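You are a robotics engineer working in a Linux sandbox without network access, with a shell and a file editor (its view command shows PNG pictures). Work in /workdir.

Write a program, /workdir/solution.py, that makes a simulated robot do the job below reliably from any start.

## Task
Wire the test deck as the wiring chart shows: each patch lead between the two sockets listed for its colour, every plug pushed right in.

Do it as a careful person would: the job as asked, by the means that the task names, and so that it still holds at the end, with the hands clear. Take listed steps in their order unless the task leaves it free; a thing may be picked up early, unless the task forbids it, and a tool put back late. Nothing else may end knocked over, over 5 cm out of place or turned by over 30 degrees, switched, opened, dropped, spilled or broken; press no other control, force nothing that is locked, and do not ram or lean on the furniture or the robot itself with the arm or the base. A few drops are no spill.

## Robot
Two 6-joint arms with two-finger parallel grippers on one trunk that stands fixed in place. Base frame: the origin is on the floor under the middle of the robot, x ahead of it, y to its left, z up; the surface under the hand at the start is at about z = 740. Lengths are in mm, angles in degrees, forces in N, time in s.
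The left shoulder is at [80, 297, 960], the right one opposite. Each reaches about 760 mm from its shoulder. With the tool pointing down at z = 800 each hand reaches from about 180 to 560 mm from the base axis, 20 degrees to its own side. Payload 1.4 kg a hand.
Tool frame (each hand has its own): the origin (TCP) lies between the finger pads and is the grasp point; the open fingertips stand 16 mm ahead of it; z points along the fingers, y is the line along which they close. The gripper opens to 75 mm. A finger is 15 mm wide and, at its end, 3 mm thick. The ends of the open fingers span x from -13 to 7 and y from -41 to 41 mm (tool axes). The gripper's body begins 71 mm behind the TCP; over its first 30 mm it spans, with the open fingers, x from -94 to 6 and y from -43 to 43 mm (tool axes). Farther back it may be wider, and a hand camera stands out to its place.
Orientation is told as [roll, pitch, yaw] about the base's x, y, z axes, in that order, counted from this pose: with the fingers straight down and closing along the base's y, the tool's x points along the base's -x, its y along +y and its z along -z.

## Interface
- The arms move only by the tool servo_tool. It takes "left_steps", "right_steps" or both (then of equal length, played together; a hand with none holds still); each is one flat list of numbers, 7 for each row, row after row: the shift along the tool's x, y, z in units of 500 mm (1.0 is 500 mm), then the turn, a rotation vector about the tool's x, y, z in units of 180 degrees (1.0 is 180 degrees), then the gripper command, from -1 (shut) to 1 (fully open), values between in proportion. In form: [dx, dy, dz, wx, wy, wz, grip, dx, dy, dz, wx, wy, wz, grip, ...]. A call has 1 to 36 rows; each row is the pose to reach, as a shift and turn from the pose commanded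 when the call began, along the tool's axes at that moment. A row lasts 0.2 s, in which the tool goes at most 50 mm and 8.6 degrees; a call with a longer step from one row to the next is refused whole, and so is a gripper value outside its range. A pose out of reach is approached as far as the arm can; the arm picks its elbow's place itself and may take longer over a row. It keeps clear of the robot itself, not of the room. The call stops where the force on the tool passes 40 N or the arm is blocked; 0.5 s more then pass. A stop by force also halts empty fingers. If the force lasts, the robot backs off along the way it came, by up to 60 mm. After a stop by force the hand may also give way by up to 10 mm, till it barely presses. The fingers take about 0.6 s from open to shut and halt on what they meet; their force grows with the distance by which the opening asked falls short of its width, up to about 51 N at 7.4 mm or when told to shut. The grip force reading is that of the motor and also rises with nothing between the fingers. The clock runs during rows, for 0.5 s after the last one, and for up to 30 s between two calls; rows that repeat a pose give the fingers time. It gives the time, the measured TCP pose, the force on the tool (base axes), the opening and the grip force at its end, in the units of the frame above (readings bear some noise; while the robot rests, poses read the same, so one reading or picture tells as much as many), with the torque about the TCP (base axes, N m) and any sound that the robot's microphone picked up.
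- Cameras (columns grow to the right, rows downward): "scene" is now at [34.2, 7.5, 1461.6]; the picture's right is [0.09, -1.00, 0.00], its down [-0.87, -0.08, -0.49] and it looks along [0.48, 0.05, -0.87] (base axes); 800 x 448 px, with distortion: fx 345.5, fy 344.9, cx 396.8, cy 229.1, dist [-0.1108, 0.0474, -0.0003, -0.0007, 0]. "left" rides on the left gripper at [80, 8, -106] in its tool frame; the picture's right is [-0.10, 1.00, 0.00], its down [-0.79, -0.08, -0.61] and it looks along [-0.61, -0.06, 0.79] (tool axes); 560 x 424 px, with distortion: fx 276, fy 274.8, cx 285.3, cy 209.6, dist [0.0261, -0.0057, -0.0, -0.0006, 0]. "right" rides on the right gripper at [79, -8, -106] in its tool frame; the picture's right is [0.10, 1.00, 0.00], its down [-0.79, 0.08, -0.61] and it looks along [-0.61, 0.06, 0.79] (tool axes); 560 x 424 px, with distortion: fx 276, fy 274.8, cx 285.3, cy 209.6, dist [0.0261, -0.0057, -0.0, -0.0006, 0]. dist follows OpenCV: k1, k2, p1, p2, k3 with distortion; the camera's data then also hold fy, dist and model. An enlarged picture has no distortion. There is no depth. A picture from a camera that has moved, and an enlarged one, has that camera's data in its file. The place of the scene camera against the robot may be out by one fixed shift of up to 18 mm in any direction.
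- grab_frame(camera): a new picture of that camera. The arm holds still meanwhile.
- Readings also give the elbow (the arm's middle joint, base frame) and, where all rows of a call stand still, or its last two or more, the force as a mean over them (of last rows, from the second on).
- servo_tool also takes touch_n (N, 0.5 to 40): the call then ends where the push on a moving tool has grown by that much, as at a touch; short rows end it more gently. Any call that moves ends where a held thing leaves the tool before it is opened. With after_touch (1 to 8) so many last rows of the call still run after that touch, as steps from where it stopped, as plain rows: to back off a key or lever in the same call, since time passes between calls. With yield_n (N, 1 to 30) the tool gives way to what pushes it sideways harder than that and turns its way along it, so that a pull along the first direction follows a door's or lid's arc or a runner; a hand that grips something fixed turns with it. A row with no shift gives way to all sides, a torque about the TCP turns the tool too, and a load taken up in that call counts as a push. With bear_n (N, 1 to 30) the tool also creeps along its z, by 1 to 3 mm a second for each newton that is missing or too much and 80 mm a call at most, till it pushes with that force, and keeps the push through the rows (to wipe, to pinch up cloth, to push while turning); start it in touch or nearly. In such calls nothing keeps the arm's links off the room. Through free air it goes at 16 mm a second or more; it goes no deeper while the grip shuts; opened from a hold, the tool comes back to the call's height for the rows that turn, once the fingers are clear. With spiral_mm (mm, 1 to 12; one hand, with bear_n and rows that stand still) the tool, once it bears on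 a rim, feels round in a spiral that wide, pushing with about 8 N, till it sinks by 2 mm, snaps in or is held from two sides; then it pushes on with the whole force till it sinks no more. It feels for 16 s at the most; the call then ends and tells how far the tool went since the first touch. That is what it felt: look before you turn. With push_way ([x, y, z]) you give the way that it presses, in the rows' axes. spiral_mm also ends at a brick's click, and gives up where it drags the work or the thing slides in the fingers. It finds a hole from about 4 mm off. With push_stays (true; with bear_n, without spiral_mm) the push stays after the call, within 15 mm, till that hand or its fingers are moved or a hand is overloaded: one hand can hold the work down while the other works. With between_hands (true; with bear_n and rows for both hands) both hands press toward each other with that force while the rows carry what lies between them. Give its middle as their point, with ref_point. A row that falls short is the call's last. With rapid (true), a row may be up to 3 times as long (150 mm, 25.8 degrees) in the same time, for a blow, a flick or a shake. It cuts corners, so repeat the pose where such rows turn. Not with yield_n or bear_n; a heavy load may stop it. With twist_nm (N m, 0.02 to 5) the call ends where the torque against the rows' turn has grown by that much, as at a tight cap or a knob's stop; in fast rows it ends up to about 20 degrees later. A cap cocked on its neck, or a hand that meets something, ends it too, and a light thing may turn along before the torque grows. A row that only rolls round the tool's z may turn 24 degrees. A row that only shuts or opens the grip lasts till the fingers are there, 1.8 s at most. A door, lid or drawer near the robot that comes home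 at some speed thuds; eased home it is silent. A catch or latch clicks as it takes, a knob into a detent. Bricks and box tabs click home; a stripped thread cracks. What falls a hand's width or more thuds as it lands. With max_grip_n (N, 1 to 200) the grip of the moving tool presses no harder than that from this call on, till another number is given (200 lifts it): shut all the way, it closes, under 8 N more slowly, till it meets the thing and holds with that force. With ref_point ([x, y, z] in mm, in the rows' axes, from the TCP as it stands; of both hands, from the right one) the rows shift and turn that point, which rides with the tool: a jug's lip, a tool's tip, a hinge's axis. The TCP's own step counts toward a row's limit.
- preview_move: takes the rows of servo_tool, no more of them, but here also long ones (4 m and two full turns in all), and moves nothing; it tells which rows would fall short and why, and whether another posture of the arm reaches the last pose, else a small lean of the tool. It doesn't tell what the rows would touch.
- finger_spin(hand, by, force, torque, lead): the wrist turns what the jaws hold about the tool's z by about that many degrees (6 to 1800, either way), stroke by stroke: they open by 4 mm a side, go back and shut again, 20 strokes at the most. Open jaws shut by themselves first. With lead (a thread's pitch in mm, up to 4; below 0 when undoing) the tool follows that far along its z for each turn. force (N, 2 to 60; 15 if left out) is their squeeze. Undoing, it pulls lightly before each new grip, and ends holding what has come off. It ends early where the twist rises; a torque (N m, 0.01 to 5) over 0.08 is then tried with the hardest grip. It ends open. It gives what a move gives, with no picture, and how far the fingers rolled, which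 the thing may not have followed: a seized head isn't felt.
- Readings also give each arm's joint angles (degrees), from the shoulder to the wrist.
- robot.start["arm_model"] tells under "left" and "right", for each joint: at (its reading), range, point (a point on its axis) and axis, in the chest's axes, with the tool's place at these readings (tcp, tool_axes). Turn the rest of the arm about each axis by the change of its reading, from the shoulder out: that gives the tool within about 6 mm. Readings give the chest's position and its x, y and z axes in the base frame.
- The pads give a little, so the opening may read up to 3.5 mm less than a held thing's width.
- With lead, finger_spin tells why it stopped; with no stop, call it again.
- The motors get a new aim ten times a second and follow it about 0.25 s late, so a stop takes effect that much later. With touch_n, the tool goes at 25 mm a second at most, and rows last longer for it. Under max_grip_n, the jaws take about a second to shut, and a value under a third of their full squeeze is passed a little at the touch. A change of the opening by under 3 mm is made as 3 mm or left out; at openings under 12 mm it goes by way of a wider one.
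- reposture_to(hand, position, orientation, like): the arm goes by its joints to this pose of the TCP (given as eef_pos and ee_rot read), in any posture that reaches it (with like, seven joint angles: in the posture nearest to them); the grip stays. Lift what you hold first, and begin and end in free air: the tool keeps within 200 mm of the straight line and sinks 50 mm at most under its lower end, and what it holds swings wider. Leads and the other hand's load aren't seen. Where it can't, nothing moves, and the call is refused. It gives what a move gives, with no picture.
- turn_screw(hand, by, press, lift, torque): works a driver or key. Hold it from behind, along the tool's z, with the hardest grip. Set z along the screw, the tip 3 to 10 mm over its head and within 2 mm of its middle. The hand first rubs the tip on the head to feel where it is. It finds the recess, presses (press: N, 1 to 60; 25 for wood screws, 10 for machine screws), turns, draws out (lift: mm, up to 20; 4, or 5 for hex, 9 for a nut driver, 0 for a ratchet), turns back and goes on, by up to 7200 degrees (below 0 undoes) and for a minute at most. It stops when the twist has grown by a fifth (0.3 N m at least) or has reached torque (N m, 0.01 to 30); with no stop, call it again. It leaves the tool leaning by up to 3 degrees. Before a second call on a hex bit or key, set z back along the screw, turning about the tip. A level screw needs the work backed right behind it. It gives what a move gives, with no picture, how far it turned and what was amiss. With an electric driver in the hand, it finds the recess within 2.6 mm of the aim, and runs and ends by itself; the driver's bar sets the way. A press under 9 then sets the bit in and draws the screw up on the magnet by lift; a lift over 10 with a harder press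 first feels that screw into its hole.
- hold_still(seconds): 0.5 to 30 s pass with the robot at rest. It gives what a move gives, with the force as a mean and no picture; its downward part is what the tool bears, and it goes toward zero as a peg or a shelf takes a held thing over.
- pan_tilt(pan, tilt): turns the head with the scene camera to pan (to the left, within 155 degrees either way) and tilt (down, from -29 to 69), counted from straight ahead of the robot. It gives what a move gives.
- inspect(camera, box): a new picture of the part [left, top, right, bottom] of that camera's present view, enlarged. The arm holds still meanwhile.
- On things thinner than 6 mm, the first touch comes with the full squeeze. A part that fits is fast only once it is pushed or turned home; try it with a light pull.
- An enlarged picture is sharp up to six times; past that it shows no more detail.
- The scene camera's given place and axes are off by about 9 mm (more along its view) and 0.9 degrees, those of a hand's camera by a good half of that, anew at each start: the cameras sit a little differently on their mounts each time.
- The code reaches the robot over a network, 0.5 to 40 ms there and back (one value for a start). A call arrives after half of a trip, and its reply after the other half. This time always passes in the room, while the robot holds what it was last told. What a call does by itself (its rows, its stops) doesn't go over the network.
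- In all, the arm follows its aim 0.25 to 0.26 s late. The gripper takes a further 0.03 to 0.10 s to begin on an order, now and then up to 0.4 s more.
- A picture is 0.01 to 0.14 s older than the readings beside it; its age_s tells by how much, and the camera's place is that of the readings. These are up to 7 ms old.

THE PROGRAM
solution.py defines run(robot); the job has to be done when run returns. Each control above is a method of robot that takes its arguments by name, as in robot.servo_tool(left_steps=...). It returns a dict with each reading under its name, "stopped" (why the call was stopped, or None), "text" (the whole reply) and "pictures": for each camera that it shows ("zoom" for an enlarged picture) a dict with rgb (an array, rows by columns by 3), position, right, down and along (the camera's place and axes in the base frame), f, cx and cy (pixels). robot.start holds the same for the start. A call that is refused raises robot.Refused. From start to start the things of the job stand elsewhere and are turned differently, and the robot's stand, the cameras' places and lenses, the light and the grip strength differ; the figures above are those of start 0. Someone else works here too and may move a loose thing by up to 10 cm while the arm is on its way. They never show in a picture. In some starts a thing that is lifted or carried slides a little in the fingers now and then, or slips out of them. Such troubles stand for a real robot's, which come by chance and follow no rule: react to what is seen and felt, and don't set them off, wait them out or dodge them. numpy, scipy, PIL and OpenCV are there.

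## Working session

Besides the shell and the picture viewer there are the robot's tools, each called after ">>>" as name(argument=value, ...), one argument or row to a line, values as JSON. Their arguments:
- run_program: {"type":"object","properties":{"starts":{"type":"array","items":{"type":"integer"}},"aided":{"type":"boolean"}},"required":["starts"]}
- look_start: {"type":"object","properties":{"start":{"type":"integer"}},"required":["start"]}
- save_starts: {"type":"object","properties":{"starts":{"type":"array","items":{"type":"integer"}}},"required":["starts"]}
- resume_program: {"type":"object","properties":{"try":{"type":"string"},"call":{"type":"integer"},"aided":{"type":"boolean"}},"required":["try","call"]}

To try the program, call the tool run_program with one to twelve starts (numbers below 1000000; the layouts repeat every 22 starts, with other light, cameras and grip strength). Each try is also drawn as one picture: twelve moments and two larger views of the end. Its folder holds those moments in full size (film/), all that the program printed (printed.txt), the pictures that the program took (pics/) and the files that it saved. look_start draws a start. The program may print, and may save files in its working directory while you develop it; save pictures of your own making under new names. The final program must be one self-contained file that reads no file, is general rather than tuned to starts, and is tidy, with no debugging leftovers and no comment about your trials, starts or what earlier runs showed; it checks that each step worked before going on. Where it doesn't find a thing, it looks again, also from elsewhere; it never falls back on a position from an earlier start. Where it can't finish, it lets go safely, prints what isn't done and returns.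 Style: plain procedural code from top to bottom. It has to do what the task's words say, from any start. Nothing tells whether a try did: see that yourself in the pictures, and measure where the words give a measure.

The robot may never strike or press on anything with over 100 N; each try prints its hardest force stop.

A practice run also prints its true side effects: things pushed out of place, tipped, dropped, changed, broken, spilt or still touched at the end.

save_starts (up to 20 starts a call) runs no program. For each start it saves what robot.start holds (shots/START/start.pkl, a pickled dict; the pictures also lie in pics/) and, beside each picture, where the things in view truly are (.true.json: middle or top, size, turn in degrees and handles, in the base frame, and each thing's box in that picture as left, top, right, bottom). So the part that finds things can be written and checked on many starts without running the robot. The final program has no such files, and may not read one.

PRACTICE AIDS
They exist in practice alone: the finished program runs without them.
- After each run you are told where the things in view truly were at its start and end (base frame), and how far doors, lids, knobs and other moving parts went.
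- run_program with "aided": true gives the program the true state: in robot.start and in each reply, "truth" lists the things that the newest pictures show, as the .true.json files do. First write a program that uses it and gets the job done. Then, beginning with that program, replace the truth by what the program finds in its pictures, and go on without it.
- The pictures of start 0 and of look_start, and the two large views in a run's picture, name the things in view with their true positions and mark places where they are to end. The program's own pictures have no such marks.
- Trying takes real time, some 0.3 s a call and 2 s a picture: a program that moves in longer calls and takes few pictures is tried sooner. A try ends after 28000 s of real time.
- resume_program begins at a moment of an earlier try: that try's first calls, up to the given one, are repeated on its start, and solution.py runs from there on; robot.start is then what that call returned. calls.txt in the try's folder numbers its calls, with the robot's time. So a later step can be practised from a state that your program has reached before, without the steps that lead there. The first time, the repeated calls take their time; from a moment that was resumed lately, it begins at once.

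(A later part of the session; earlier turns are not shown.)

```bash
cd /workdir; ls; ls runs | tail -20; wc -l dev/p_*.py; python3 dev/sm.py 032 -b | head -150
```

```text
dev
pics
runs
shots
solution.py
start0
031_start34
031_start35
031_start36
031_start37
031_start38
031_start40
031_start41
031_start42
031_start43
032_start44
032_start45
032_start46
032_start47
032_start48
032_start49
032_start50
032_start51
032_start52
032_start59
032_start64
  201 dev/p_arm.py
  139 dev/p_base.py
   93 dev/p_chart.py
   68 dev/p_dbg.py
   76 dev/p_deck.py
  100 dev/p_held.py
   87 dev/p_plugs.py
   54 dev/p_pnp.py
   33 dev/p_run.py
  122 dev/p_setup.py
  601 dev/p_work.py
 1574 total
== 032_start44 [434.4 126.4  0.65 1154 3496.16 missing [] steps 20
pur #122 l12 c3(-125,60,w200) |10,-5,80q30 p10.9 RG SB#151 its plug isn't between the fingers
pur #163 l0 c3(-142,143,w122) |7,5,79 p2.6 RG |-2,9,20 20>f.!
yel #253 l6r15 c12(-116,-112,w104) |-4,7,96 p2.9 |-3,12,11 p2.9 RG |1,6,10 40>..C^^ |0,6,11 -10>.!
gre #453 r0 c1(-133,-306,w256) |8,12,76 p2.9 RG |-1,10,28 -10>..!
red #561 l0 c6(-147,168,w152) |9,4,70 p2.6 RG |-0,7,9 60>.!
whi #620 l12 c30(-116,-266,w146) |-2,10,103 p2.9 RG |0,3,9 40>.!
bla #876 l12r15a-25 c25(174,230,w174) |-8,4,104 p2.9 RG |-1,2,9 40>..!
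bla #933 l0r15a-25 c42(-109,158,w114) |2,9,83 p2.9 |5,4,9 p2.9 RG |0,7,8 60>..C^^ |0,7,9 10>.!
ora #1106 l6r15 c8(-68,218,w88) |10,4,76 p2.6 RG |-1,6,10 60>.!
== 032_start45 [439.2 26.8  -0.30 1053 3102.54 missing [] steps 19
yel #361 r6 c8(-105,-219,w244) |-1,12,82 p2.7 RG |1,8,21 -30>.!
whi #487 l0 c0(-108,238,w108) |7,8,75 p2.7 RG |-0,7,10 60>.!
gre #603 r0 c0(-127,-221,w220) |6,4,75 p2.7 RG |-2,10,12 -50>.!
blu #740 r0 c0(-118,-258,w170) |1,4,90 p2.7 |-2,5,12 m0 -60>..C^^^ |-2,5,13 m0 -10>.!
ora #984 r12 c3(-128,-128,w222) |7,10,84 p2.7 RG |-2,11,14 p3.1 RG |-1,7,13 -50>..!
== 032_start46 [389.5 70.6  0.01 1264 4387.14 missing [3, 10] steps 26
red #111 UNPLUG RG^^ |-1,3,12 40>ff.!
gre #321 r12 c3(211,-376,w160) |-8,6,104 p2.7 RG |-1,6,13 -30>.!
gre #375 r0 c1(-64,-277,w292) |-4,9,90 p2.6 RG |-1,7,11 -60>.!
whi #540 r0XC c59(116,-471,w144) SB#542 it wasn't where it had been seen
whi #576 l0r-15XC c47(-174,24,w96) SB#584 its plug isn't between the fingers
whi #618 r0XC c67(88,-464,w156) SB#620 it wasn't where it had been seen
whi #654 r18bXC c77(226,-467,w0) SB#656 it wasn't where it had been seen
whi #690 r0bXC c66(40,-468,w0) SB#692 it wasn't where it had been seen
blu #872 r0r15a-25 c25(-169,-74,w294) |-4,10,95 p2.6 RG |-1,6,11 -30>.!
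bla #988 l0 c1(111,238,w144) |1,6,91 p2.6 |-1,5,10 40>..C^^^ |-1,5,10 -10>!
bla #1057 l0r-15 c8(-75,217,w166) |4,6,78 p2.7 |5,1,10 p2.9 RG |1,6,10 60>.!
ora #1209 l0r-15 c8(-62,231,w144) |-3,6,91 p2.6 |-4,10,11 50>ff. 50>!
== 032_start47 [436.5 83.  0.08 1419 4674.28 missing [13] steps 24
pur #126 r12 c8(-130,-36,w204) |11,13,83 p2.8 RG |-1,10,11 60>.!
yel #182 r0 c1(-3,-325,w194) |-3,9,92 p2.8 |1,11,12 p2.8 RG |0,5,12 -30>.!
yel #248 r0 c8(-139,-250,w206) SB#256 its plug isn't between the fingers
gre #333 r12r15a-25 c26(201,-382,w170) |-6,4,103 p2.8 RG |0,4,11 -30>.!
gre #388 r0 c2(-99,-309,w294) |2,10,79 p2.8 RG |5,3,19 -30>..C^^ |5,3,19 p2.5 |6,3,19 p2.5 |5,3,20 p2.5 RG |0,7,20 20>f.!
red #560 l12 c5(-114,207,w160) |11,5,72 p3.1 RG |-2,8,11 60>!
whi #615 l12 c30(-138,-223,w162) |-1,14,102 p2.8 RG |-0,3,10 40>.!
bla #915 l0 c1(-133,252,w162) |2,6,91 p2.8 |-3,6,10 60>..C^^^ |-3,6,10 10>.!
ora #1068 UNPLUG RG^^^ |0,6,11 40>.!
ora #1101 UNPLUG RG^^^^ |-2,10,-18 p2.8 |-4,9,8 SB#1139 something is in the left hand's way
ora #1205 UNPLUG RG^^^ |0,5,11 40>..C^^^ |0,6,11 -10>..C^ |0,6,11 70>.!
ora #1281 l-6r0a25 c18(-116,4,w-4) |0,7,84 p3.7 |-5,11,3 p3.4 RG |-2,7,5 60>...C^^^^ |-2,4,5 10>...C^^^^ |-0,1,6 -40>..C^ SB#1390 its plug didn't go home in socket 13
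ora #1403 l0r-15bX c61(-77,207,w2) SB#1411 a move was stopped
== 032_start48 [401.5 46.3  0.04 1045 3125.19 missing [] steps 18
pur #123 l6 c6(-135,67,w162) |8,7,80 p3.0 RG |-1,6,28 20>.!
red #229 l0 c2(-152,208,w150) |6,6,77 p2.9 RG |-3,9,12 60>.!
yel #334 r12 c3(-134,-148,w208) |9,11,86 p2.6 RG |-0,8,30 -20>..!
gre #452 r0 c0(-130,-223,w210) |1,7,92 p2.7 |5,5,21 -30>...C^^^^ |4,5,24 20>..C^^ |4,5,24 70>.!
ora #928 r12 c3(136,-247,w196) |-4,7,103 p2.9 |-3,11,10 p2.6 RG |-3,5,14 -30>..!
ora #997 r12 c5(-126,-110,w214) |9,11,85 p2.7 RG |-0,7,22 -30>.!
== 032_start49 [423. 15.2  0.07 1659 6800.69 missing [1, 12, 13] steps 23
red #225 l0XC c41(-120,192,w48) SB#237 its plug isn't between the fingers
red #299 l12 c3(-135,157,w160) |7,7,83 p3.0 RG |-2,7,11 -60>!
whi #375 l0 c7(-158,3,w76) |1,6,89 p2.7 |-0,5,11 40>ff. 40>ff.!
whi #437 l0 c0(-145,183,w212) |1,6,90 p3.0 |-1,5,11 60>ff. 60>ff. |0,5,15 10>f.!
yel #567 r12r0a-25 c20(-104,-192,w250) |4,9,91 p3.0 RG |-1,6,20 -30>ff.!
gre #684 r0 c0(-143,-158,w172) |10,6,71 p10.5 RG |0,9,9 -50>f...C^^ |-0,7,12 0>.!
blu #845 r0 c0(-126,-290,w168) |1,6,90 p2.7 |-1,5,12 -60>..C^^ |-1,6,11 -10>..!
bla #979 l0 c0(-122,231,w150) |2,7,90 p2.7 |-2,5,10 60>f..C^^^ |-2,5,10 m3 10>..C^^ |-2,5,10 m3 80>..C^^ SB#1067 its plug didn't go home in socket 1
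bla #1079 l0 c0(-119,237,w268) |2,2,90 p2.7 |-5,3,11 m3 60>ff. m2 60>..C^^ |-4,3,11 m3 10>ff..C^^^ |-4,3,11 m3 80>..C^^ SB#1176 its plug didn't go home in socket 1
bla #1188 l0 c0(-110,232,w280) |1,3,90 p2.7 |-5,5,11 m3 60>..C^^^ |-5,5,13 m3 10>f..C^^ |-4,5,13 80>f..C^^ SB#1277 its plug didn't go home in socket 1
bla #1289 l-12r15 c9(-109,215,w294) |2,1,98 p2.7 |-5,5,12 p2.7 RG |-2,5,9 m3 60>ff. m3 60>..C^^ |-2,5,9 m3 10>..C^^ |-2,5,10 m3 80>ff. m3 80>..C^^^ SB#1421 its plug didn't go home in socket 1
bla #1433 l0 c0(-103,241,w272) |4,4,112 p3.0 |-4,2,12 m3 60>..C^^ |-4,2,12 10>..C^^ |-4,2,13 80>ff. m3 80>..C^^ SB#1531 its plug didn't go home in socket 1
bla #1543 l0 c0(-121,243,w268) |3,3,100 p3.0 |-4,2,11 m3 60>..C^^ |-4,2,11 m3 10>..C^^ |-4,2,11 m3 80>ff..C 80>. SB#1642 its plug didn't go home in socket 1
== 032_start50 [426.9 -66.6  0.94 1525 5361.06 missing [1] steps 25
pur #248 r0 c0(-107,-230,w164) |4,8,80 p2.9 |11,0,10 p2.9 RG |1,6,12 -60>.!
yel #378 r0 c1(-127,-196,w196) |11,7,70 p2.5 RG |-2,10,12 -60>.!
gre #444 r12r-15a25 c28(183,-352,w172) |-5,9,105 p2.9 RG |4,5,12 -30>.!
gre #497 r0 c1(-142,-176,w178) |10,7,72 p2.9 RG |-2,9,10 -60>.!
whi #554 r0 c0(-145,-150,w192) |6,7,79 p2.9 RG |-1,8,14 -30>f.!
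whi #608 UNPLUG RG^^ |-0,5,11 40>.!
whi #642 l6r15 c31(-110,180,w102) |4,6,77 p2.9 |5,3,26 20>..C^^^ |5,3,26 p2.5 RG |0,6,26 -30>..C^^ |0,6,28 -80>.!
bla #899 l12 c3(112,264,w192) |-3,6,101 p2.9 |-6,12,11 p2.5 RG |-3,4,10 40>..C^^ |-3,4,12 -10>..!
bla #987 l0 c0(-66,259,w132) |4,5,82 p2.5 RG |-2,10,10 m2 50>..C^^ |-2,10,11 0>..C^^^ |-2,9,11 -50>..C^^ SB#1079 its plug didn't go home in socket 1
bla #1091 l0 c4(-63,223,w256) |2,10,103 p2.9 |3,8,9 m2 50>..C^^ |3,8,9 0>..C^^^ |3,8,9 m3 60>ff..C^^ SB#1179 its plug didn't go home in socket 1
bla #1190 l0 c0(-117,288,w270) |2,-4,106q30 SB#1204 the plug in the hand couldn't be made out
bla #1216 UNPLUG RG^^^ |0,6,12 40>..C^^^ |-0,6,12 -10>..!
bla #1272 UNPLUG RG^^^ SB#1283 its plug isn't between the fingers
bla #1293 l0 c0(-142,63,w44) |2,9,90 p2.5 |-3,10,10 40>..C^^ |-3,10,10 -10>.!
bla #1361 UNPLUG RG^^^ |2,8,11 40>.!
ora #1411 r6 c2(137,-240,w192) |-2,9,97 p2.5 |1,11,12 p2.5 RG |-0,5,12 -30>.!
ora #1478 r12 c3(-134,-114,w206) |9,10,84 p2.5 RG |-2,11,11 -60>!
== 032_start51 [449.8 -99.6  1.26 1159 3438.82 missing [] steps 20
pur #96 r0 c2(-156,88,w290) |1,13,89 p2.8 RG |-3,8,9 -70>..!
pur #150 r12r15a-25 c49(-111,-140,w134) |6,13,81 p10.6 RG |2,4,9 -60>.!
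red #259 l0 c0(-79,242,w52) |2,6,89 p2.8 |0,6,21 40>..C^^ |1,6,21 -10>..!
yel #387 r6 c3(-118,-195,w224) |8,7,83 p10.7 RG |1,9,8 -60>.!
gre #455 r12r-15a25 c28(211,-357,w196) |-5,2,103 p7.7 RG |0,5,12 -30>.!
gre #508 r12 c3(-128,-182,w212) |6,10,81 p2.9 RG |-0,4,9 -60>..!
whi #635 r0 c0(-144,-64,w170) |-1,6,96 p2.9 |0,6,12 -60>..C^^^ |1,6,12 -10>f..C^^^ |1,6,12 40>.!
blu #798 r0 c0(-157,111,w294) |0,14,89 p2.8 RG |-1,7,10 -30>.!
blu #852 r0 c0(-126,-224,w226) |1,6,90 p10.7 |2,3,10 m3 -60>..C^^^^ |2,3,9 m2 -10>.!
bla #937 l6 c1(87,268,w200) |-4,7,94 p2.9 RG |0,3,7 40>..!
ora #1059 r12r15a-25 c24(173,-232,w196) |-8,5,102 p10.9 RG |4,6,10 -30>.!
ora #1111 r6r-15 c8(-122,-138,w226) |4,11,79 p2.8 RG |0,7,9 -60>.!
== 032_start52 [418.3 -12.1  0.35 1143 3388.76 missing [] steps 21
pur #147 r0 c0(-148,-117,w172) |5,7,83 p2.8 RG |-2,11,12 -40>ff.!
red #253 l12 c4(-136,163,w148) |7,7,86 p2.9 RG |-2,8,14 50>.!
whi #382 l0 c0(-95,260,w192) SB#390 its plug isn't between the fingers
whi #400 l0 c2(-87,297,w156) |2,9,92 p2.9 |2,8,24 40>ff. 40>ff. |1,7,19 -10>ff.!
yel #538 r12 c3(-136,-155,w212) |8,9,84 p2.8 RG |-1,9,12 -60>.!
gre #607 r12r15a-25 c25(190,-363,w166) |-7,2,106 p3.0 RG |3,4,11 -30>!
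gre #659 r0 c0(-142,-156,w172) |10,10,68 p2.6 RG |-1,7,12 -60>.!
bla #941 l0 c0(-123,310,w146) |1,5,91 p2.8 |-3,5,11 m2 60>..C^^^ |-3,5,11 10>.!
ora #1027 r6 c1(114,-234,w178) |-3,8,97 p2.8 |-1,12,12 p2.6 RG |2,6,13 -30>.!
ora #1093 r12 c3(-133,-113,w214) |8,12,86 p2.8 RG |-1,10,12 -50>.!
== 032_start59 [382.2 -15.8  1.13 1359 4528.35 missing [4, 7] steps 25
yel #214 r0r15 c7(-69,-227,w210) |1,10,85 p2.8 RG |1,7,13 -60>.!
whi #426 l0r15 c34(-106,-11,w78) |-3,7,89 p2.6 |-3,12,11q33 p2.6 RG |-1,4,11 40>.!
whi #492 l12r-15 c10(-83,212,w156) |-4,6,101 p2.7 |-5,11,12q28 SB#520 the plug in the hand couldn't be made out
whi #533 l0 c3(-117,252,w116) |5,5,79 p2.7 RG |-3,7,18 60>f.!
pur #624 r0r15a-25 c24(-173,-6,w284) |-4,10,89 p2.8 RG |2,5,13 -70>..C^^ |1,5,14 -20>f..C^^ |1,5,17 30>..C^^ SB#718 its plug didn't go home in socket 7
pur #733 r0 c0(-136,-54,w280) |2,9,99 p2.7 |2,6,13 -70>..C^^ |2,6,14 -20>.!
pur #805 UNPLUG RG^^^ |4,-7,10q33 p2.6 RG |-1,4,12 -70>..C^ |-1,6,14 -20>..C^^ |-1,6,17 30>..C^^ SB#898 its plug didn't go home in socket 7
ora #1309 r12r0a-25 c23(-86,-206,w284) |-6,13,104 p2.7 RG |4,3,10 -50>..!
== 032_start64 [474.2 -11.1  0.17 1545 5780.29 missing [8] steps 24
pur #94 r0 c0(-145,-120,w242) |3,8,87 p2.9 |1,6,14 70>..C^^^ |1,6,13 20>..!
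pur #170 l12r15 c23(-119,-50,w142) |5,10,83 p2.6 RG |-1,6,20 -60>.!
red #276 l0 c0(-128,237,w80) |1,4,90 p2.6 |-3,5,12 60>ff. 60>f..C^ |-2,5,15 10>..C^^ |-3,4,16 -40>f.!
blu #802 r0 c0(-130,-273,w172) |1,5,89 p2.6 |-2,4,14 m2 -60>..C^^^ |-2,4,14 -10>f..C^^^ |-2,4,16 40>..C^^^ SB#894 its plug didn't go home in socket 8
blu #907 r12 c3(-62,-224,w250) |-1,6,100 p2.6 |-3,7,14 -60>..C^^^ |-2,7,14 -10>ff..C^^^ |-2,6,17 40>ff..C^^^ SB#1000 its plug didn't go home in socket 8
blu #1031 r0 c13(-100,-265,w222) |2,-4,82q31 p3.6 RG |-7,8,17 p3.1 RG |-3,6,14 m0 -60>f..C^^ |-2,6,13 SB#1106 the right hand was held up
blu #1118 UNPLUG RG^^^ |2,5,13 -30>..C^^^ |2,5,12 20>ff. 20>f..!
blu #1188 UNPLUG RG^^^^ |2,6,13 -30>. -30>..C^^ |2,6,13 20>. 20>f..C^^^^ |2,6,14 -70>..!
ora #1473 r-6r-15 c16(-101,-207,w296) |-4,6,94 p2.4 RG |-1,8,15 -40>f..C^^ |-1,8,16 10>.!
```

```bash
cd /workdir; cat dev/p_work.py
```

```text
# ---------------------------------------------------------------- picking up and laying out

STRIP = DECK_FRONT - 50
PICK_OPENING = 24
GRIP_POINT = np.array([1.5, 0, 10])
LEANS = range(-24, 37, 6)


def ready_pose(hand):
    return np.array([330, 390 * SIDE[hand], 980]), facing(0)


def clearance(position, axes):
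    """How far the hand keeps from the deck, with what stands on it, and from the chart."""
    points = position + HAND @ axes.T
    x, y, z = in_deck(points).T
    box = np.max([DECK_FRONT - x, x - DECK_REAR, abs(y) - DECK_HALF, z], 0)
    fittings = np.max([-58 - x, x - 115, abs(y) - 170, z - 38], 0)
    return (np.min([box, fittings, -behind_chart(points)], 0) - BULGE).min()


def grasp_pose(plan):
    axes = facing(plan.plug.way + plan.askew + (0 if plan.backward else 180), plan.lean, plan.roll)
    return plan.plug.at - axes @ (GRIP_POINT + [max(plan.lean - 12, 0) / 8, 0, abs(plan.lean) / 12 + abs(plan.roll) / 10]), axes


def is_direct(plan):
    """Whether the grasp lets the hand go on to plug in: it serves the socket and is upright, with the pin toward its camera."""
    return plan.hand in plan.takers and plan.lean <= 12 and not plan.backward


def grasp_cost(plan):
    position, axes = grasp_pose(plan)
    spare = min(room(plan.hand, position, axes), room(plan.hand, position - 70 * axes[:, 2], axes))
    clear = clearance(position, axes)
    if min(spare, clear) < 2:
        return np.inf
    failed = sum(2 + (plan.hand == old.hand and plan.lean == old.lean) for old in S.failed if length(plan.plug.at - old.plug.at) < 15)
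    return (1.5 * max(9 - spare, 0) + 3 * max(10 - clear, 0) + 40 * (not is_direct(plan)) + 10 * plan.backward + 60 * plan.plug.crowd
            + 0.02 * plan.lean ** 2 + 0.4 * abs(plan.roll) + 0.6 * abs(plan.askew) + 0.2 * max(-SIDE[plan.hand] * plan.plug.at[1] - 20, 0) + 12 * failed)


def plan_pick(plugs, takers, limit, finder=find_plugs):
    """The best way to take one of the plugs, or None. Fingers that come askew turn the plug as they close."""
    plans = [SimpleNamespace(plug=plug, hand=hand, lean=lean, roll=roll, askew=askew, backward=backward, takers=takers, finder=finder)
             for plug, hand, lean, roll, askew, backward in product(plugs, SIDE, LEANS, (-15, 0, 15), (-25, 0, 25), (False, True))]
    best = min(plans, key=grasp_cost, default=None)
    return best if best and grasp_cost(best) < limit else None


def above(hand, point, heading=None):
    """A pose at the point, or as near to it as the hand gets, with the fingers as upright as they can be."""
    point = np.array(point, float)
    for _ in range(40):
        out = outward(hand, point)
        for lean in range(0, 51, 10):
            axes = turn("z", out) @ turn("y", -lean) @ facing(0 if heading is None else np.clip((heading - out + 180) % 360 - 180, -100, 100))
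            if room(hand, point, axes) > 6:
                return point, axes
        point += 10 * np.sign(330 - length(point[:2] - [60, 300 * SIDE[hand]])) * turn("z", out)[:, 0]
    raise Setback(f"the {hand} hand can't get near {point.round()}")


def holds_plug(hand, least=9):
    return least < S.now[hand + "_opening"] < 12.5


def check_hold(hand, least=9):
    if not holds_plug(hand, least):
        raise Setback("its plug isn't between the fingers")


def pick(plan, colour):
    """Takes the planned plug or piece of cord, looking at it twice on the way down."""
    hand, (position, axes) = plan.hand, grasp_pose(plan)
    S.opening[hand] = 40
    path = [above(hand, [*(position - 70 * axes[:, 2])[:2], 940], bearing(-axes[:, 0])), (position - 70 * axes[:, 2], axes)]
    move({hand: path, OTHER[hand]: [ready_pose(OTHER[hand])]})
    for within, step, height in ((90, 1.0, 32), (55, 0.5, 14)):
        old = plan.plug
        seen = plan.finder(map_table([look(hand)], hand, colour, old.at[:2, None] + [-within, within], step), 0.35)
        seen = [new for new in seen if length(new.at - old.at) < within / 3 and abs(np.cos(np.radians(new.way - old.way))) > 0.8]
        if not seen:
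            raise Setback("it wasn't where it had been seen")
        plan.plug = seen[0]
        plan.backward ^= np.cos(np.radians(plan.plug.way - old.way)) < 0
        if height > 20:
            costs = {lean: min(grasp_cost(SimpleNamespace(**{**vars(plan), "lean": lean})), 500) for lean in LEANS}
            plan.lean = min(LEANS, key=lambda lean: costs[lean] + 0.3 * abs(lean - plan.lean))
        position, axes = grasp_pose(plan)
        S.opening[hand] = PICK_OPENING + abs(plan.askew) / 4 if height < 20 else 40
        move({hand: [(position - height * axes[:, 2], axes)]}, 20)
    settle(hand, position - 14 * axes[:, 2], axes, 4)
    shake(hand, [(position - height * axes[:, 2], axes) for height in (12, 9, 6, 4, 2, 0, -1, -1)], [2] * 7 + [0])
    log("   down", axes.T @ (pose(hand)[0] - position))  #DBG
    set_grip(hand, 0, max_grip_n=200)
    log("   grip", S.now[hand + "_opening"], S.now[hand + "_gripper_force"])  #DBG
    check_hold(hand, 9 if is_direct(plan) else 1)
    move({hand: [(position + 40 * UP, axes)]}, 20)


def rise(hand, z):
    position, axes = pose(hand)
    if position[2] < z - 20:
        move({hand: [(position + 20 * UP, axes), above(hand, [*position[:2], z], bearing(-axes[:, 0]))]}, 25)


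def lay_out(hand, across, side, overhang):
    """Lifts the held plug till the other one hangs free, sets that one down and drags it along the deck's front.

    It comes to lie this far across, with its pin toward that side; overhang is how far ahead of the hand it hangs.
    """
    rise(hand, 900)
    start = pose(hand)[0]
    x, y, _ = in_deck(start)
    path = [above(hand, [*start[:2], 1090], 0)]
    if abs(y) > DECK_HALF and x > DECK_FRONT:
        path.append(above(hand, on_deck([STRIP - overhang, np.sign(y) * max(abs(y), DECK_HALF + 100), 1090 - DECK_Z]), 0))
    setting = [above(hand, on_deck([STRIP - overhang, across + side * out, z - DECK_Z]), 0) for out, z in ((70, 1090), (60, 1040), (0, 990), (-195, 930))]
    move({hand: path + setting[:1] * 8}, 25)
    move({hand: setting[1:]}, 20)
    check_hold(hand, 1)


def put_down(hand, across, heading, z):
    """Opens the hand at this height in front of the deck, and lifts it clear."""
    position, axes = above(hand, on_deck([STRIP, across, z - DECK_Z]), heading)
    move({hand: [above(hand, [*position[:2], 880], heading), (position, axes)]}, 20)
    set_grip(hand, PICK_OPENING)
    rise(hand, 950)


# ---------------------------------------------------------------- turning the plug upright

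HOLDS = np.array([[0, 0, 5.5, slant, 0] for slant in (12, 20, 28, 36)])


def meeting_pose(holder, across):
    """A nearly level pose in front of the deck, at which the other hand gets all around the held plug."""
    side = SIDE[holder]
    out = np.clip(side * across, -60, 180)
    return np.array([340, out * side, 930]), facing((8 + out / 10) * side, out / 20 - 12, -62 * side)


def helper_axes(holder, axes, slant, roll, skew):
    """The other hand's axes: it comes from the side of a held plug of this slant, and skew turns it toward the pin's tip."""
    side = SIDE[holder]
    return axes @ turn("y", slant) @ turn("z", roll * side) @ np.array([[0, side, 0], [0, 0, side], [1, 0, 0]]) @ turn("y", -skew)


def show_plug(holder):
    """Takes the other hand's camera to the held plug's side and gives what it sees."""
    position, axes = pose(holder)
    own = helper_axes(holder, axes, -30, 20, -20)
    move({OTHER[holder]: [(position + axes @ PIVOT - own @ [10, 0, 80], own)]})
    return see_from_side(holder)


def turn_by_pin(holder, plug, shift, hold):
    """The other hand takes the pin and turns the plug in the holder's loosened grip, till it is held as wanted."""
    helper, (position, axes), (front, way) = OTHER[holder], pose(holder), plug_axes(plug)
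    slant = min(plug[3], 98)
    own = helper_axes(holder, axes, slant, 0, 42)
    other = position + axes @ (front + 4 * way - shift) - own @ [-10, 0, 10]
    move({helper: [(other - 50 * own[:, 2], own)]})
    try:
        move({helper: [(other, own)]}, 15)
        settle(helper, other, own, 2.5)
        set_grip(helper, 0, max_grip_n=200)
        log("   pin", S.now[helper + "_opening"], own.T @ (pose(helper)[0] - other))  #DBG
        held_snap(holder, "pin")  #DBG
        if S.now[helper + "_opening"] < 1.2:
            return
        off = turn("y", plug[3]) @ (plug - hold)[:3]
        if abs(off[0]) > 5 or abs(off[2]) > 4:
            set_grip(holder, 20)
            move({holder: [(position + axes @ off, axes)]}, 10)
            settle(holder, position + axes @ off, axes, 2)
            set_grip(holder, 0, max_grip_n=200)
            log("   regrip", off, S.now[holder + "_opening"])  #DBG
            off = np.zeros(3)
        set_grip(holder, 0, max_grip_n=6)
        (position, axes), (other, own) = pose(holder), pose(helper)
        centre = position + axes @ (PIVOT + [0, 0, off[2]] - shift)
        turns = [spin(angle * axes[:, 1]) for angle in np.linspace(0, hold[3] - 2 - slant, 10)[1:]]
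        move({helper: [(centre + by @ (other - centre), by @ own) for by in turns]}, 15)
        log("   turned", S.now[helper + "_opening"], S.now[holder + "_opening"], S.now[holder + "_gripper_force"], S.now[helper + "_contact_force"], spin_between(pose(helper)[1], turns[-1] @ own))  #DBG
        held_snap(holder, "turned")  #DBG
    finally:
        set_grip(holder, 0, max_grip_n=200)
        set_grip(helper, PICK_OPENING)
        other, own = pose(helper)
        move({helper: [(other - 50 * own[:, 2], own)]}, 25)


def turn_upright(holder, across, hold):
    """Brings the held plug near to the wanted hold, with its pin roughly along the fingers; gives how it is then held."""
    helper = OTHER[holder]
    rise(holder, 890)
    move({holder: [meeting_pose(holder, across)]}, 25)
    check_hold(holder)
    S.opening[helper] = PICK_OPENING
    try:
        for attempt in range(4):
            plug, shift = show_plug(holder)
            if (abs(plug - hold) < [5, 1, 5.5, 14, 1]).all() and plug[3] > 1.2 * hold[3] - 14:
                return plug
            if attempt == 3:
                raise Setback("its plug couldn't be turned upright")
            turn_by_pin(holder, plug, shift, hold)
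            check_hold(holder)
    finally:
        move({helper: [ready_pose(helper)]})


# ---------------------------------------------------------------- plugging in

def pin_tip(plug):
    front, way = plug_axes(plug)
    return front + PIN_LENGTH * way


def socket_pose(plug, heading, top, gap):
    """The tool's pose that has the held plug upright with its pin's tip this far over the socket's top."""
    axes = facing(heading, plug[3])
    axes = spin(np.degrees(np.cross(axes @ plug_axes(plug)[1], -UP))) @ axes
    return top + gap * UP - axes @ pin_tip(plug), axes


def socket_heading(hand, plug, socket, wish, tried=()):
    """The merit of the hand's best heading at a socket, and that heading: comfortable, near to the wish and unlike those tried."""
    def merit(heading):
        spare = min(room(hand, *socket_pose(plug, heading, on_deck(SOCKETS[socket]), gap)) for gap in (-PIN_LENGTH, 40))
        return min(spare, 11) - 0.05 * abs(heading - wish) - sum(0.12 * max(50 - abs(heading - old), 0) for old in tried)

    return max((merit(heading), heading) for heading in range(-100, 101, 10))


def socket_hold(hand, socket, wish):
    """How the hand should hold a plug for this socket: the more slanted, the farther it reaches."""
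    return max(HOLDS, key=lambda hold: socket_heading(hand, hold, socket, wish)[0] - 0.1 * hold[3])


def socket_seen(hand, socket):
    """Where the socket's top lies by the hand's camera, in the terms of the arm's own readings; by these alone if it is covered."""
    guess = look(hand)
    seen = register(guess, S.deck_print, MARKS, (12, 5, 3), (8, 3), 2) or guess
    top = guess["at"] + guess["axes"] @ seen["axes"].T @ (on_deck(SOCKETS[socket]) - seen["at"])
    log("   socket", seen.get("matched", 0), top - on_deck(SOCKETS[socket]), spin_between(guess["axes"], seen["axes"]))  #DBG
    dump("deck_%04d_%s" % (S.robot.n, S.colour), {**seen, "rgb": cv2.imencode(".jpg", seen["rgb"], [1, 97])[1], "socket": socket, "deck": (S.deck_origin, S.deck_axes)})  #DBG
    return top


def tip_offset(hand, plug, top):
    position, axes = pose(hand)
    return position + axes @ pin_tip(plug) - top


def find_hole(hand, plug, heading, top, sunk):
    """Lowers the pin onto the socket and, unless it sinks this deep, rubs it about in a spiral till it drops in.

    The pin reaches a little farther than it looks. The soft arm gives way outward as far as upward, so the aim goes
    inward as it presses down.
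    """
    top, inward = top - 0.8 * turn("z", heading)[:, 0], -turn("z", outward(hand, top))[:, 0]
    settle(hand, *socket_pose(plug, heading, top, 4), 1.5)
    log("   aim", tip_offset(hand, plug, top) @ turn("z", heading), heading, outward(hand, top))  #DBG
    gaps = [*np.linspace(4, -7, 13), -7]
    shake(hand, [socket_pose(plug, heading, top + (0.5 + 0.7 * max(0.7 - gap, 0)) * inward, gap) for gap in gaps], [2.3] * 13 + [0])
    rim = tip_offset(hand, plug, top)[2]
    log("   in", tip_offset(hand, plug, top) @ turn("z", heading), S.now[hand + "_contact_force"])  #DBG
    for inner, outer in ((0.5, 3.5), (2.5, 5.5)):
        if tip_offset(hand, plug, top)[2] < max(sunk, rim - 2):
            return
        spiral = [radius * turn("z", 37 * n)[:, 0] for n, radius in enumerate(np.linspace(inner, outer, 33))] + [0, 0]
        shake(hand, [socket_pose(plug, heading, top + 5.5 * inward + shift, rim - 6) for shift in spiral], [2.5] * 34 + [0])
        log("   feel", tip_offset(hand, plug, top) @ turn("z", heading), S.now[hand + "_contact_force"])  #DBG


def cord_in_the_way(hand, plug, top):
    """Whether a cord crosses the bare deck right around the held plug, whose pin is in its socket."""
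    view, way = fingers_view(hand), plug_axes(plug)[1]
    arc = [9 * spin(angle * way) @ np.cross([0, 1, 0], way) for angle in range(-96, 97, 6)]
    middles = pin_tip(plug) + (tip_offset(hand, plug, top)[2] + np.arange(1, 5.1, 0.5))[:, None] * way
    colours = np.log(sample([{**view, "rgb": cv2.GaussianBlur(view["rgb"], (0, 0), 1.5)}], middles[:, None] + arc)[0] + 12)
    S.dots = [project(view, middles[4] + arc)]  #DBG
    fit_log("ring", view, 1, abs(colours[:, 2:] - colours[:, :-2]).max((1, 2)).min())  #DBG
    return abs(colours[:, 2:] - colours[:, :-2]).max((1, 2)).min() > 0.22


def press(hand, plug, force, rock=False):
    """Pushes along the held plug's pin, or pulls for a force below 0; rocking and twisting frees a pin that binds. Tells of a snap."""
    way = plug_axes(plug)[1]
    rocking = [4 * turn("z", 2 * angle)[:, 0] + 10 * np.sin(np.radians(angle)) * way for angle in np.linspace(0, 360, 17)]
    turns = rocking + [np.zeros(3)] * 2 if rock else [np.zeros(3)] * (11 if force > 0 else 7)
    play({hand: [(np.zeros(3), angle) for angle in turns]}, bear_n=abs(force), push_way=(np.sign(force) * way).tolist(),
         ref_point=(pin_tip(plug) - 6 * way).tolist())
    log("   push" if force > 0 else "   pull", abs(force), tip_offset(hand, plug, S.top), S.now[hand + "_contact_force"], S.now.get("heard"))  #DBG
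    return "snap" in S.now.get("heard", "")


def push_home(hand, plug, top):
    """Pushes the pin in, but no harder where it has missed the hole or would pinch a cord; tells whether it snapped home."""
    S.top = top  #DBG
    snapped = press(hand, plug, 14)
    for force, rock in ((23, False), (30, True), (30, True)):
        offset = tip_offset(hand, plug, top)
        if snapped or offset[2] > -7 or length(offset[:2]) > 8 or rock and cord_in_the_way(hand, plug, top):
            break
        snapped = press(hand, plug, force, rock)
    held_snap(hand, "in")  #DBG
    return press(hand, plug, 2) or snapped


def pull_out(hand, plug, top):
    """Draws the held plug's pin out of its socket with the least force that does it."""
    S.top = top  #DBG
    for force, rock in ((8, False), (14, False), (20, False), (26, False), (30, False), (28, True), (28, True)):
        if tip_offset(hand, plug, top)[2] < -7:
            press(hand, plug, -force, rock)
    if tip_offset(hand, plug, top)[2] < -7:
        press(hand, plug, -2)
        raise Setback("its plug is stuck")


def sweep(hand, plug, heading, top):
    """Circles the socket with the pin to push aside any cord that lies across it."""
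    circle = [top + min(angle / 20, 18) * turn("z", angle)[:, 0] for angle in range(0, 751, 30)]
    move({hand: [socket_pose(plug, heading, point, 1.5) for point in circle] + [socket_pose(plug, heading, top, 5)]}, 10)


def leaving(hand, position, axes):
    """The open hand's way from a seated plug, clear of its cord."""
    near = [(position + 25 * UP, axes), (position + 70 * UP + 30 * axes[:, 0], axes)]
    return [goal for goal in near if room(hand, *goal) > 0] + [above(hand, position + 170 * UP + 50 * axes[:, 0], bearing(-axes[:, 0]))]


def insert(hand, plug, socket, heading, height, clear):
    """Puts the held plug into the socket, coming in at this height, and sweeping it clear if told to; tells whether it went home."""
    top = on_deck(SOCKETS[socket])
    height = max(gap for gap in range(22, height + 1, 10) if gap == 22 or room(hand, *socket_pose(plug, heading, top, gap)) > 2)
    move({hand: [socket_pose(plug, heading, top, height)]}, 25)
    for sunk in (-1.5, -3.3):
        move({hand: [socket_pose(plug, heading, top, 22)]}, 20)
        check_hold(hand)
        top, plug = socket_seen(hand, socket), see_from_behind(hand, plug)
        move({hand: [socket_pose(plug, heading, top, 7)]}, 15)
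        if clear:
            sweep(hand, plug, heading, top)
        find_hole(hand, plug, heading, top, sunk)
        S.unsure.add(socket)
        home, entered = push_home(hand, plug, top), tip_offset(hand, plug, top)[2] < -7
        if not home:
            pull_out(hand, plug, top)
        S.unsure.remove(socket)
        if home:
            return True
        if entered:
            break
    move({hand: [socket_pose(plug, heading, top, max(height, 32))]}, 15)
    return False


def plug_in(hand, socket, across, wish, height):
    """Turns the held plug upright, plugs it in and lets go. Each new attempt comes with the hand, and so the cord, turned otherwise."""
    hold, tried = socket_hold(hand, socket, wish), []
    for attempt in range(3):
        plug = turn_upright(hand, across, hold)
        tried.append(socket_heading(hand, plug, socket, wish, tried)[1])
        if insert(hand, plug, socket, tried[-1], height, attempt > 0):
            S.seated.add(socket)
            set_grip(hand, PICK_OPENING)
            log("   open", S.now[hand + "_contact_force"])  #DBG
            move({hand: leaving(hand, *pose(hand))}, 30)
            return
    raise Setback(f"its plug didn't go home in socket {socket + 1}")


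def unplug(hand, socket):
    """Takes a plug out of its socket again."""
    wish = outward(hand, on_deck(SOCKETS[socket])) / 2
    hold = socket_hold(hand, socket, wish)
    heading = socket_heading(hand, hold, socket, wish)[1]
    S.opening[hand] = PICK_OPENING + 6
    move({hand: leaving(hand, *socket_pose(hold, heading, on_deck(SOCKETS[socket]), -PIN_LENGTH - 10))[::-1][:2]}, 30)
    top = socket_seen(hand, socket)
    position, axes = socket_pose(hold, heading, top, -PIN_LENGTH)
    move({hand: [(position + 12 * UP + 25 * axes[:, 0], axes), (position + 2 * UP, axes)]}, 15)
    settle(hand, position, axes, 2)
    set_grip(hand, 0, max_grip_n=200)
    log("   regrip", tip_offset(hand, hold, top), S.now[hand + "_opening"])  #DBG
    if not holds_plug(hand):
        S.unsure.discard(socket)
        set_grip(hand, PICK_OPENING)
        raise Setback(f"no plug could be gripped in socket {socket + 1}")
    S.seated.discard(socket)
    S.unsure.add(socket)
    pull_out(hand, hold, top)
    S.unsure.remove(socket)


# ---------------------------------------------------------------- the job

TABLE_RANGE = (170, 760), (-560, 660)
TIME_LIMIT = 9000
TIME_LIMIT = 2900  #DBG


def front_views():
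    """The scene camera's views of the table's front part, and that part's bounds."""
    move({hand: [ready_pose(hand)] for hand in SIDE})
    front = on_deck([[x, y, TABLE_Z - DECK_Z] for x in (-250, 20) for y in (-400, 400)])
    return scene_views(front, 3, 1), np.percentile(front[:, :2], (0, 100), 0).T


def table_maps(colour):
    """Maps of the table, each from a further search: the front by the scene camera, all of it, and its sides by the hands' cameras."""
    views, bounds = front_views()
    overview("f_%04d_%s" % (S.robot.n, colour))  #DBG
    yield map_table(views, "scene", colour, bounds)
    move({hand: [rest_pose(hand)] for hand in SIDE})
    yield map_table(table_views(), "scene", colour, TABLE_RANGE)
    for hand, side in SIDE.items():
        views = []
        for x, y in ((230, 60), (250, 380), (450, 380)):
            move({hand: [above(hand, [x, y * side, 950], 0)]})
            views.append(look(hand))
        move({hand: [ready_pose(hand)]})
        yield map_table(views, hand, colour, TABLE_RANGE)


def hands_for(socket):
    """The hands that reach a socket well, the nearer one first."""
    top = on_deck(SOCKETS[socket])
    near, far = ("left", "right") if top[1] > 0 else ("right", "left")
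    return [near] + [far] * bool(abs(top[1]) < 70 and socket_heading(far, HOLDS[1], socket, outward(far, top) / 2)[0] > 10)


def resting_place(socket, taker):
    """How far across the deck the loose plug of a lead should lie while its other plug is in this socket."""
    row, across, _ = SOCKETS[socket]
    return across + SIDE[taker] * (100 if row > 0 else 175)


def take_loose_lead(colour, takers):
    """Picks up a lead that isn't plugged in anywhere, by a plug or else by its cord; gives the plan that it followed."""
    tables = []
    for table in table_maps(colour):
        tables.append(table)
        plugs = find_plugs(table)[:2]
        plan = plan_pick(plugs, takers, 110 if len(plugs) + len(tables) > 2 else 40)
        if plan:
            break
    else:
        plan = plan_pick([cord for table in tables[1:] for cord in find_cords(table)], [], 200, find_cords)
    if plan is None:
        raise Setback("no part of it was found where a hand can take it")
    return take(plan, colour)


def take(plan, colour):
    """Picks as planned, and keeps the plan in mind if that fails."""
    log(colour, "t=%d" % S.now["time_s"], "#%d" % S.robot.n, plan.hand, plan.lean, str(plan.roll) + ('a%d' % plan.askew if plan.askew else ''), plan.backward, is_direct(plan), plan.finder.__name__, "cost", grasp_cost(plan), in_deck(plan.plug.at)[:2], plan.plug.way)  #DBG
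    planned = copy(plan)
    try:
        pick(plan, colour)
    except Setback:
        S.failed.append(planned)
        raise
    return plan


def plug_first(hand, colour, socket, tries):
    """Lays the held lead out so that its other plug can be taken later, and plugs the held one in."""
    takers = hands_for(sum(S.wiring[colour]) - socket)
    taker = hand if hand in takers else takers[0]
    aside, nearer = ((0, 0), (0, 0), (30, 8), (-25, -10), (55, 0))[tries % 5]
    lay_out(hand, resting_place(socket, taker) + SIDE[taker] * aside, SIDE[taker], 40 + nearer + 12 * ramp(S.deck_origin[0], 380, 420))
    rear = SOCKETS[socket][0] > 0
    plug_in(hand, socket, on_deck(SOCKETS[socket])[1], (70 if rear else 35) * SIDE[taker], 22 if rear and not S.seated else 62)


def replug(colour, socket, tries):
    """Takes a plug out and puts it in again; a lead whose other end is loose is laid out anew."""
    log(colour, "t=%d" % S.now["time_s"], "#%d" % S.robot.n, "UNPLUG")  #DBG
    other = sum(S.wiring[colour]) - socket
    hand = min(hands_for(socket), key=lambda hand: (hand not in hands_for(other), -SIDE[hand] * SOCKETS[socket][1]))
    unplug(hand, socket)
    if other in S.seated:
        plug_in(hand, socket, on_deck(SOCKETS[other])[1], 60 * SIDE[hand], 112)
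    else:
        plug_first(hand, colour, socket, tries)


def lay_down(hand, taker, overhang):
    """Lays the held lead along the deck's front so that the taker can take its hanging plug."""
    side = SIDE[taker]
    across = side * (180 if hand == taker else 50) - S.deck_origin[1]
    lay_out(hand, across, side, overhang)
    put_down(hand, across - 300 * side, (-90 if overhang < 0 else 90) * side, 768)


def begin_lead(colour, tries):
    """Plugs one end of a loose lead in, front row first, or else lays the lead out for a hand that can do so."""
    sockets = S.wiring[colour]
    takers = [hand for hand in hands_for(sockets[0]) if hand in hands_for(sockets[1])] or list(SIDE)
    plan = take_loose_lead(colour, takers)
    hand = plan.hand
    if is_direct(plan):
        plug_first(hand, colour, min(sockets, key=lambda n: (SOCKETS[n][0], -SIDE[hand] * SOCKETS[n][1])), tries)
    else:
        lay_down(hand, hand if hand in takers else OTHER[hand], 0 if plan.finder is find_cords else -40 if plan.backward else 40)


def end_lead(colour, tries):
    """Plugs the loose end of a lead in. Where that can't be taken, the other end comes out again to lay the lead out anew."""
    first, second = sorted(S.wiring[colour], key=lambda n: n not in S.seated)
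    anchor, takers = on_deck(SOCKETS[first]), hands_for(second)
    plan = plan_pick([plug for plug in find_plugs(next(table_maps(colour)), 0.46)[:2] if length(plug.at - anchor) < 300], takers, 90)
    if plan is None:
        replug(colour, first, tries)
    elif is_direct(take(plan, colour)):
        # The slack bulges to the side where the plug lay. A hand that is turned that way keeps it off the socket.
        side = np.sign(anchor + plan.plug.at - 2 * on_deck(SOCKETS[second]))[1]
        plug_in(plan.hand, second, anchor[1], 60 * side, 112)
    else:
        taker = plan.hand if plan.hand in takers else takers[0]
        rise(plan.hand, 860)
        way = (90 + 25 * (tries % 3)) * SIDE[taker]
        put_down(plan.hand, resting_place(first, taker), way if plan.backward else way + 180, 768)


def let_go(colour):
    """After a setback: lays down what a hand still holds, unless it sticks in a socket, and takes both hands up and aside."""
    anchors = S.seated & set(S.wiring[colour])
    for hand in sorted(SIDE, key=S.opening.get, reverse=True):
        with suppress(Setback):
            if S.opening[hand] == 0 and S.now[hand + "_opening"] > 1 and not S.unsure & set(S.wiring[colour]):
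                if anchors:
                    rise(hand, 900)
                    put_down(hand, resting_place(min(anchors), hand), -90 * SIDE[hand], 785)
                else:
                    lay_down(hand, hand, 20)
        with suppress(Setback):
            set_grip(hand, PICK_OPENING)
            rise(hand, 970)
        with suppress(Setback):
            move({hand: [ready_pose(hand)]})


def wire(colour):
    for tries in range(8):
        seated, unsure = len(S.seated & set(S.wiring[colour])), S.unsure & set(S.wiring[colour])
        if seated == 2 or S.now["time_s"] > TIME_LIMIT:
            return
        S.colour = colour  #DBG
        save_state("st_%s_%d" % (colour, S.robot.n))  #DBG
        try:
            if unsure:
                replug(colour, min(unsure), tries)
            elif seated:
                end_lead(colour, tries)
            else:
                begin_lead(colour, tries)
        except Setback as setback:
            log("SETBACK", colour, "#%d" % S.robot.n, setback)  #DBG
            let_go(colour)


def lead_order():
    """The leads within the rear row first, those within the front row last, and the others from the middle outward."""
    def rank(colour):
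        sockets = SOCKETS[list(S.wiring[colour])]
        return -sockets[:, 0].sum(), abs(sockets[sockets[:, 0].argmin(), 1])

    return sorted(S.wiring, key=rank)


def next_lead(colours):
    """The first of these leads, or one soon after it if another one lies where its loose plug would be laid."""
    views = front_views()[0]
    for colour in colours[:3]:
        first, second = sorted(S.wiring[colour], reverse=True)
        place = on_deck([STRIP, resting_place(first, hands_for(second)[0]), 0])[:2, None] + [[-35, 45], [-60, 60]]
        log("   place", colour, {other[:3]: int(map_table(views, "scene", other, place).share.sum()) for other in colours if other != colour})  #DBG
        if all(map_table(views, "scene", other, place).share.sum() < 120 for other in colours if other != colour):
            return colour
    return colours[0]


def empty_sockets():
    """The sockets that look as they did before any plug was in."""
    move({hand: [ready_pose(hand)] for hand in SIDE})
    picture = grey(sample([deck_view()], on_deck(PRINT_GRID))[0])
    likeness = []
    for row, col in np.round((PRINT_GRID[0, 0, :2] - SOCKETS[:, :2]) / PRINT_STEP).astype(int):
        likeness.append(cv2.matchTemplate(picture[row - 24:row + 24, col - 24:col + 24], S.deck_print[row - 20:row + 20, col - 20:col + 20], cv2.TM_CCOEFF_NORMED).max())
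    log("   likeness", " ".join("%d%s" % (100 * x, "*" * (n in S.seated)) for n, x in enumerate(likeness)))  #DBG
    return set(np.flatnonzero(np.array(likeness) > 0.9))
```

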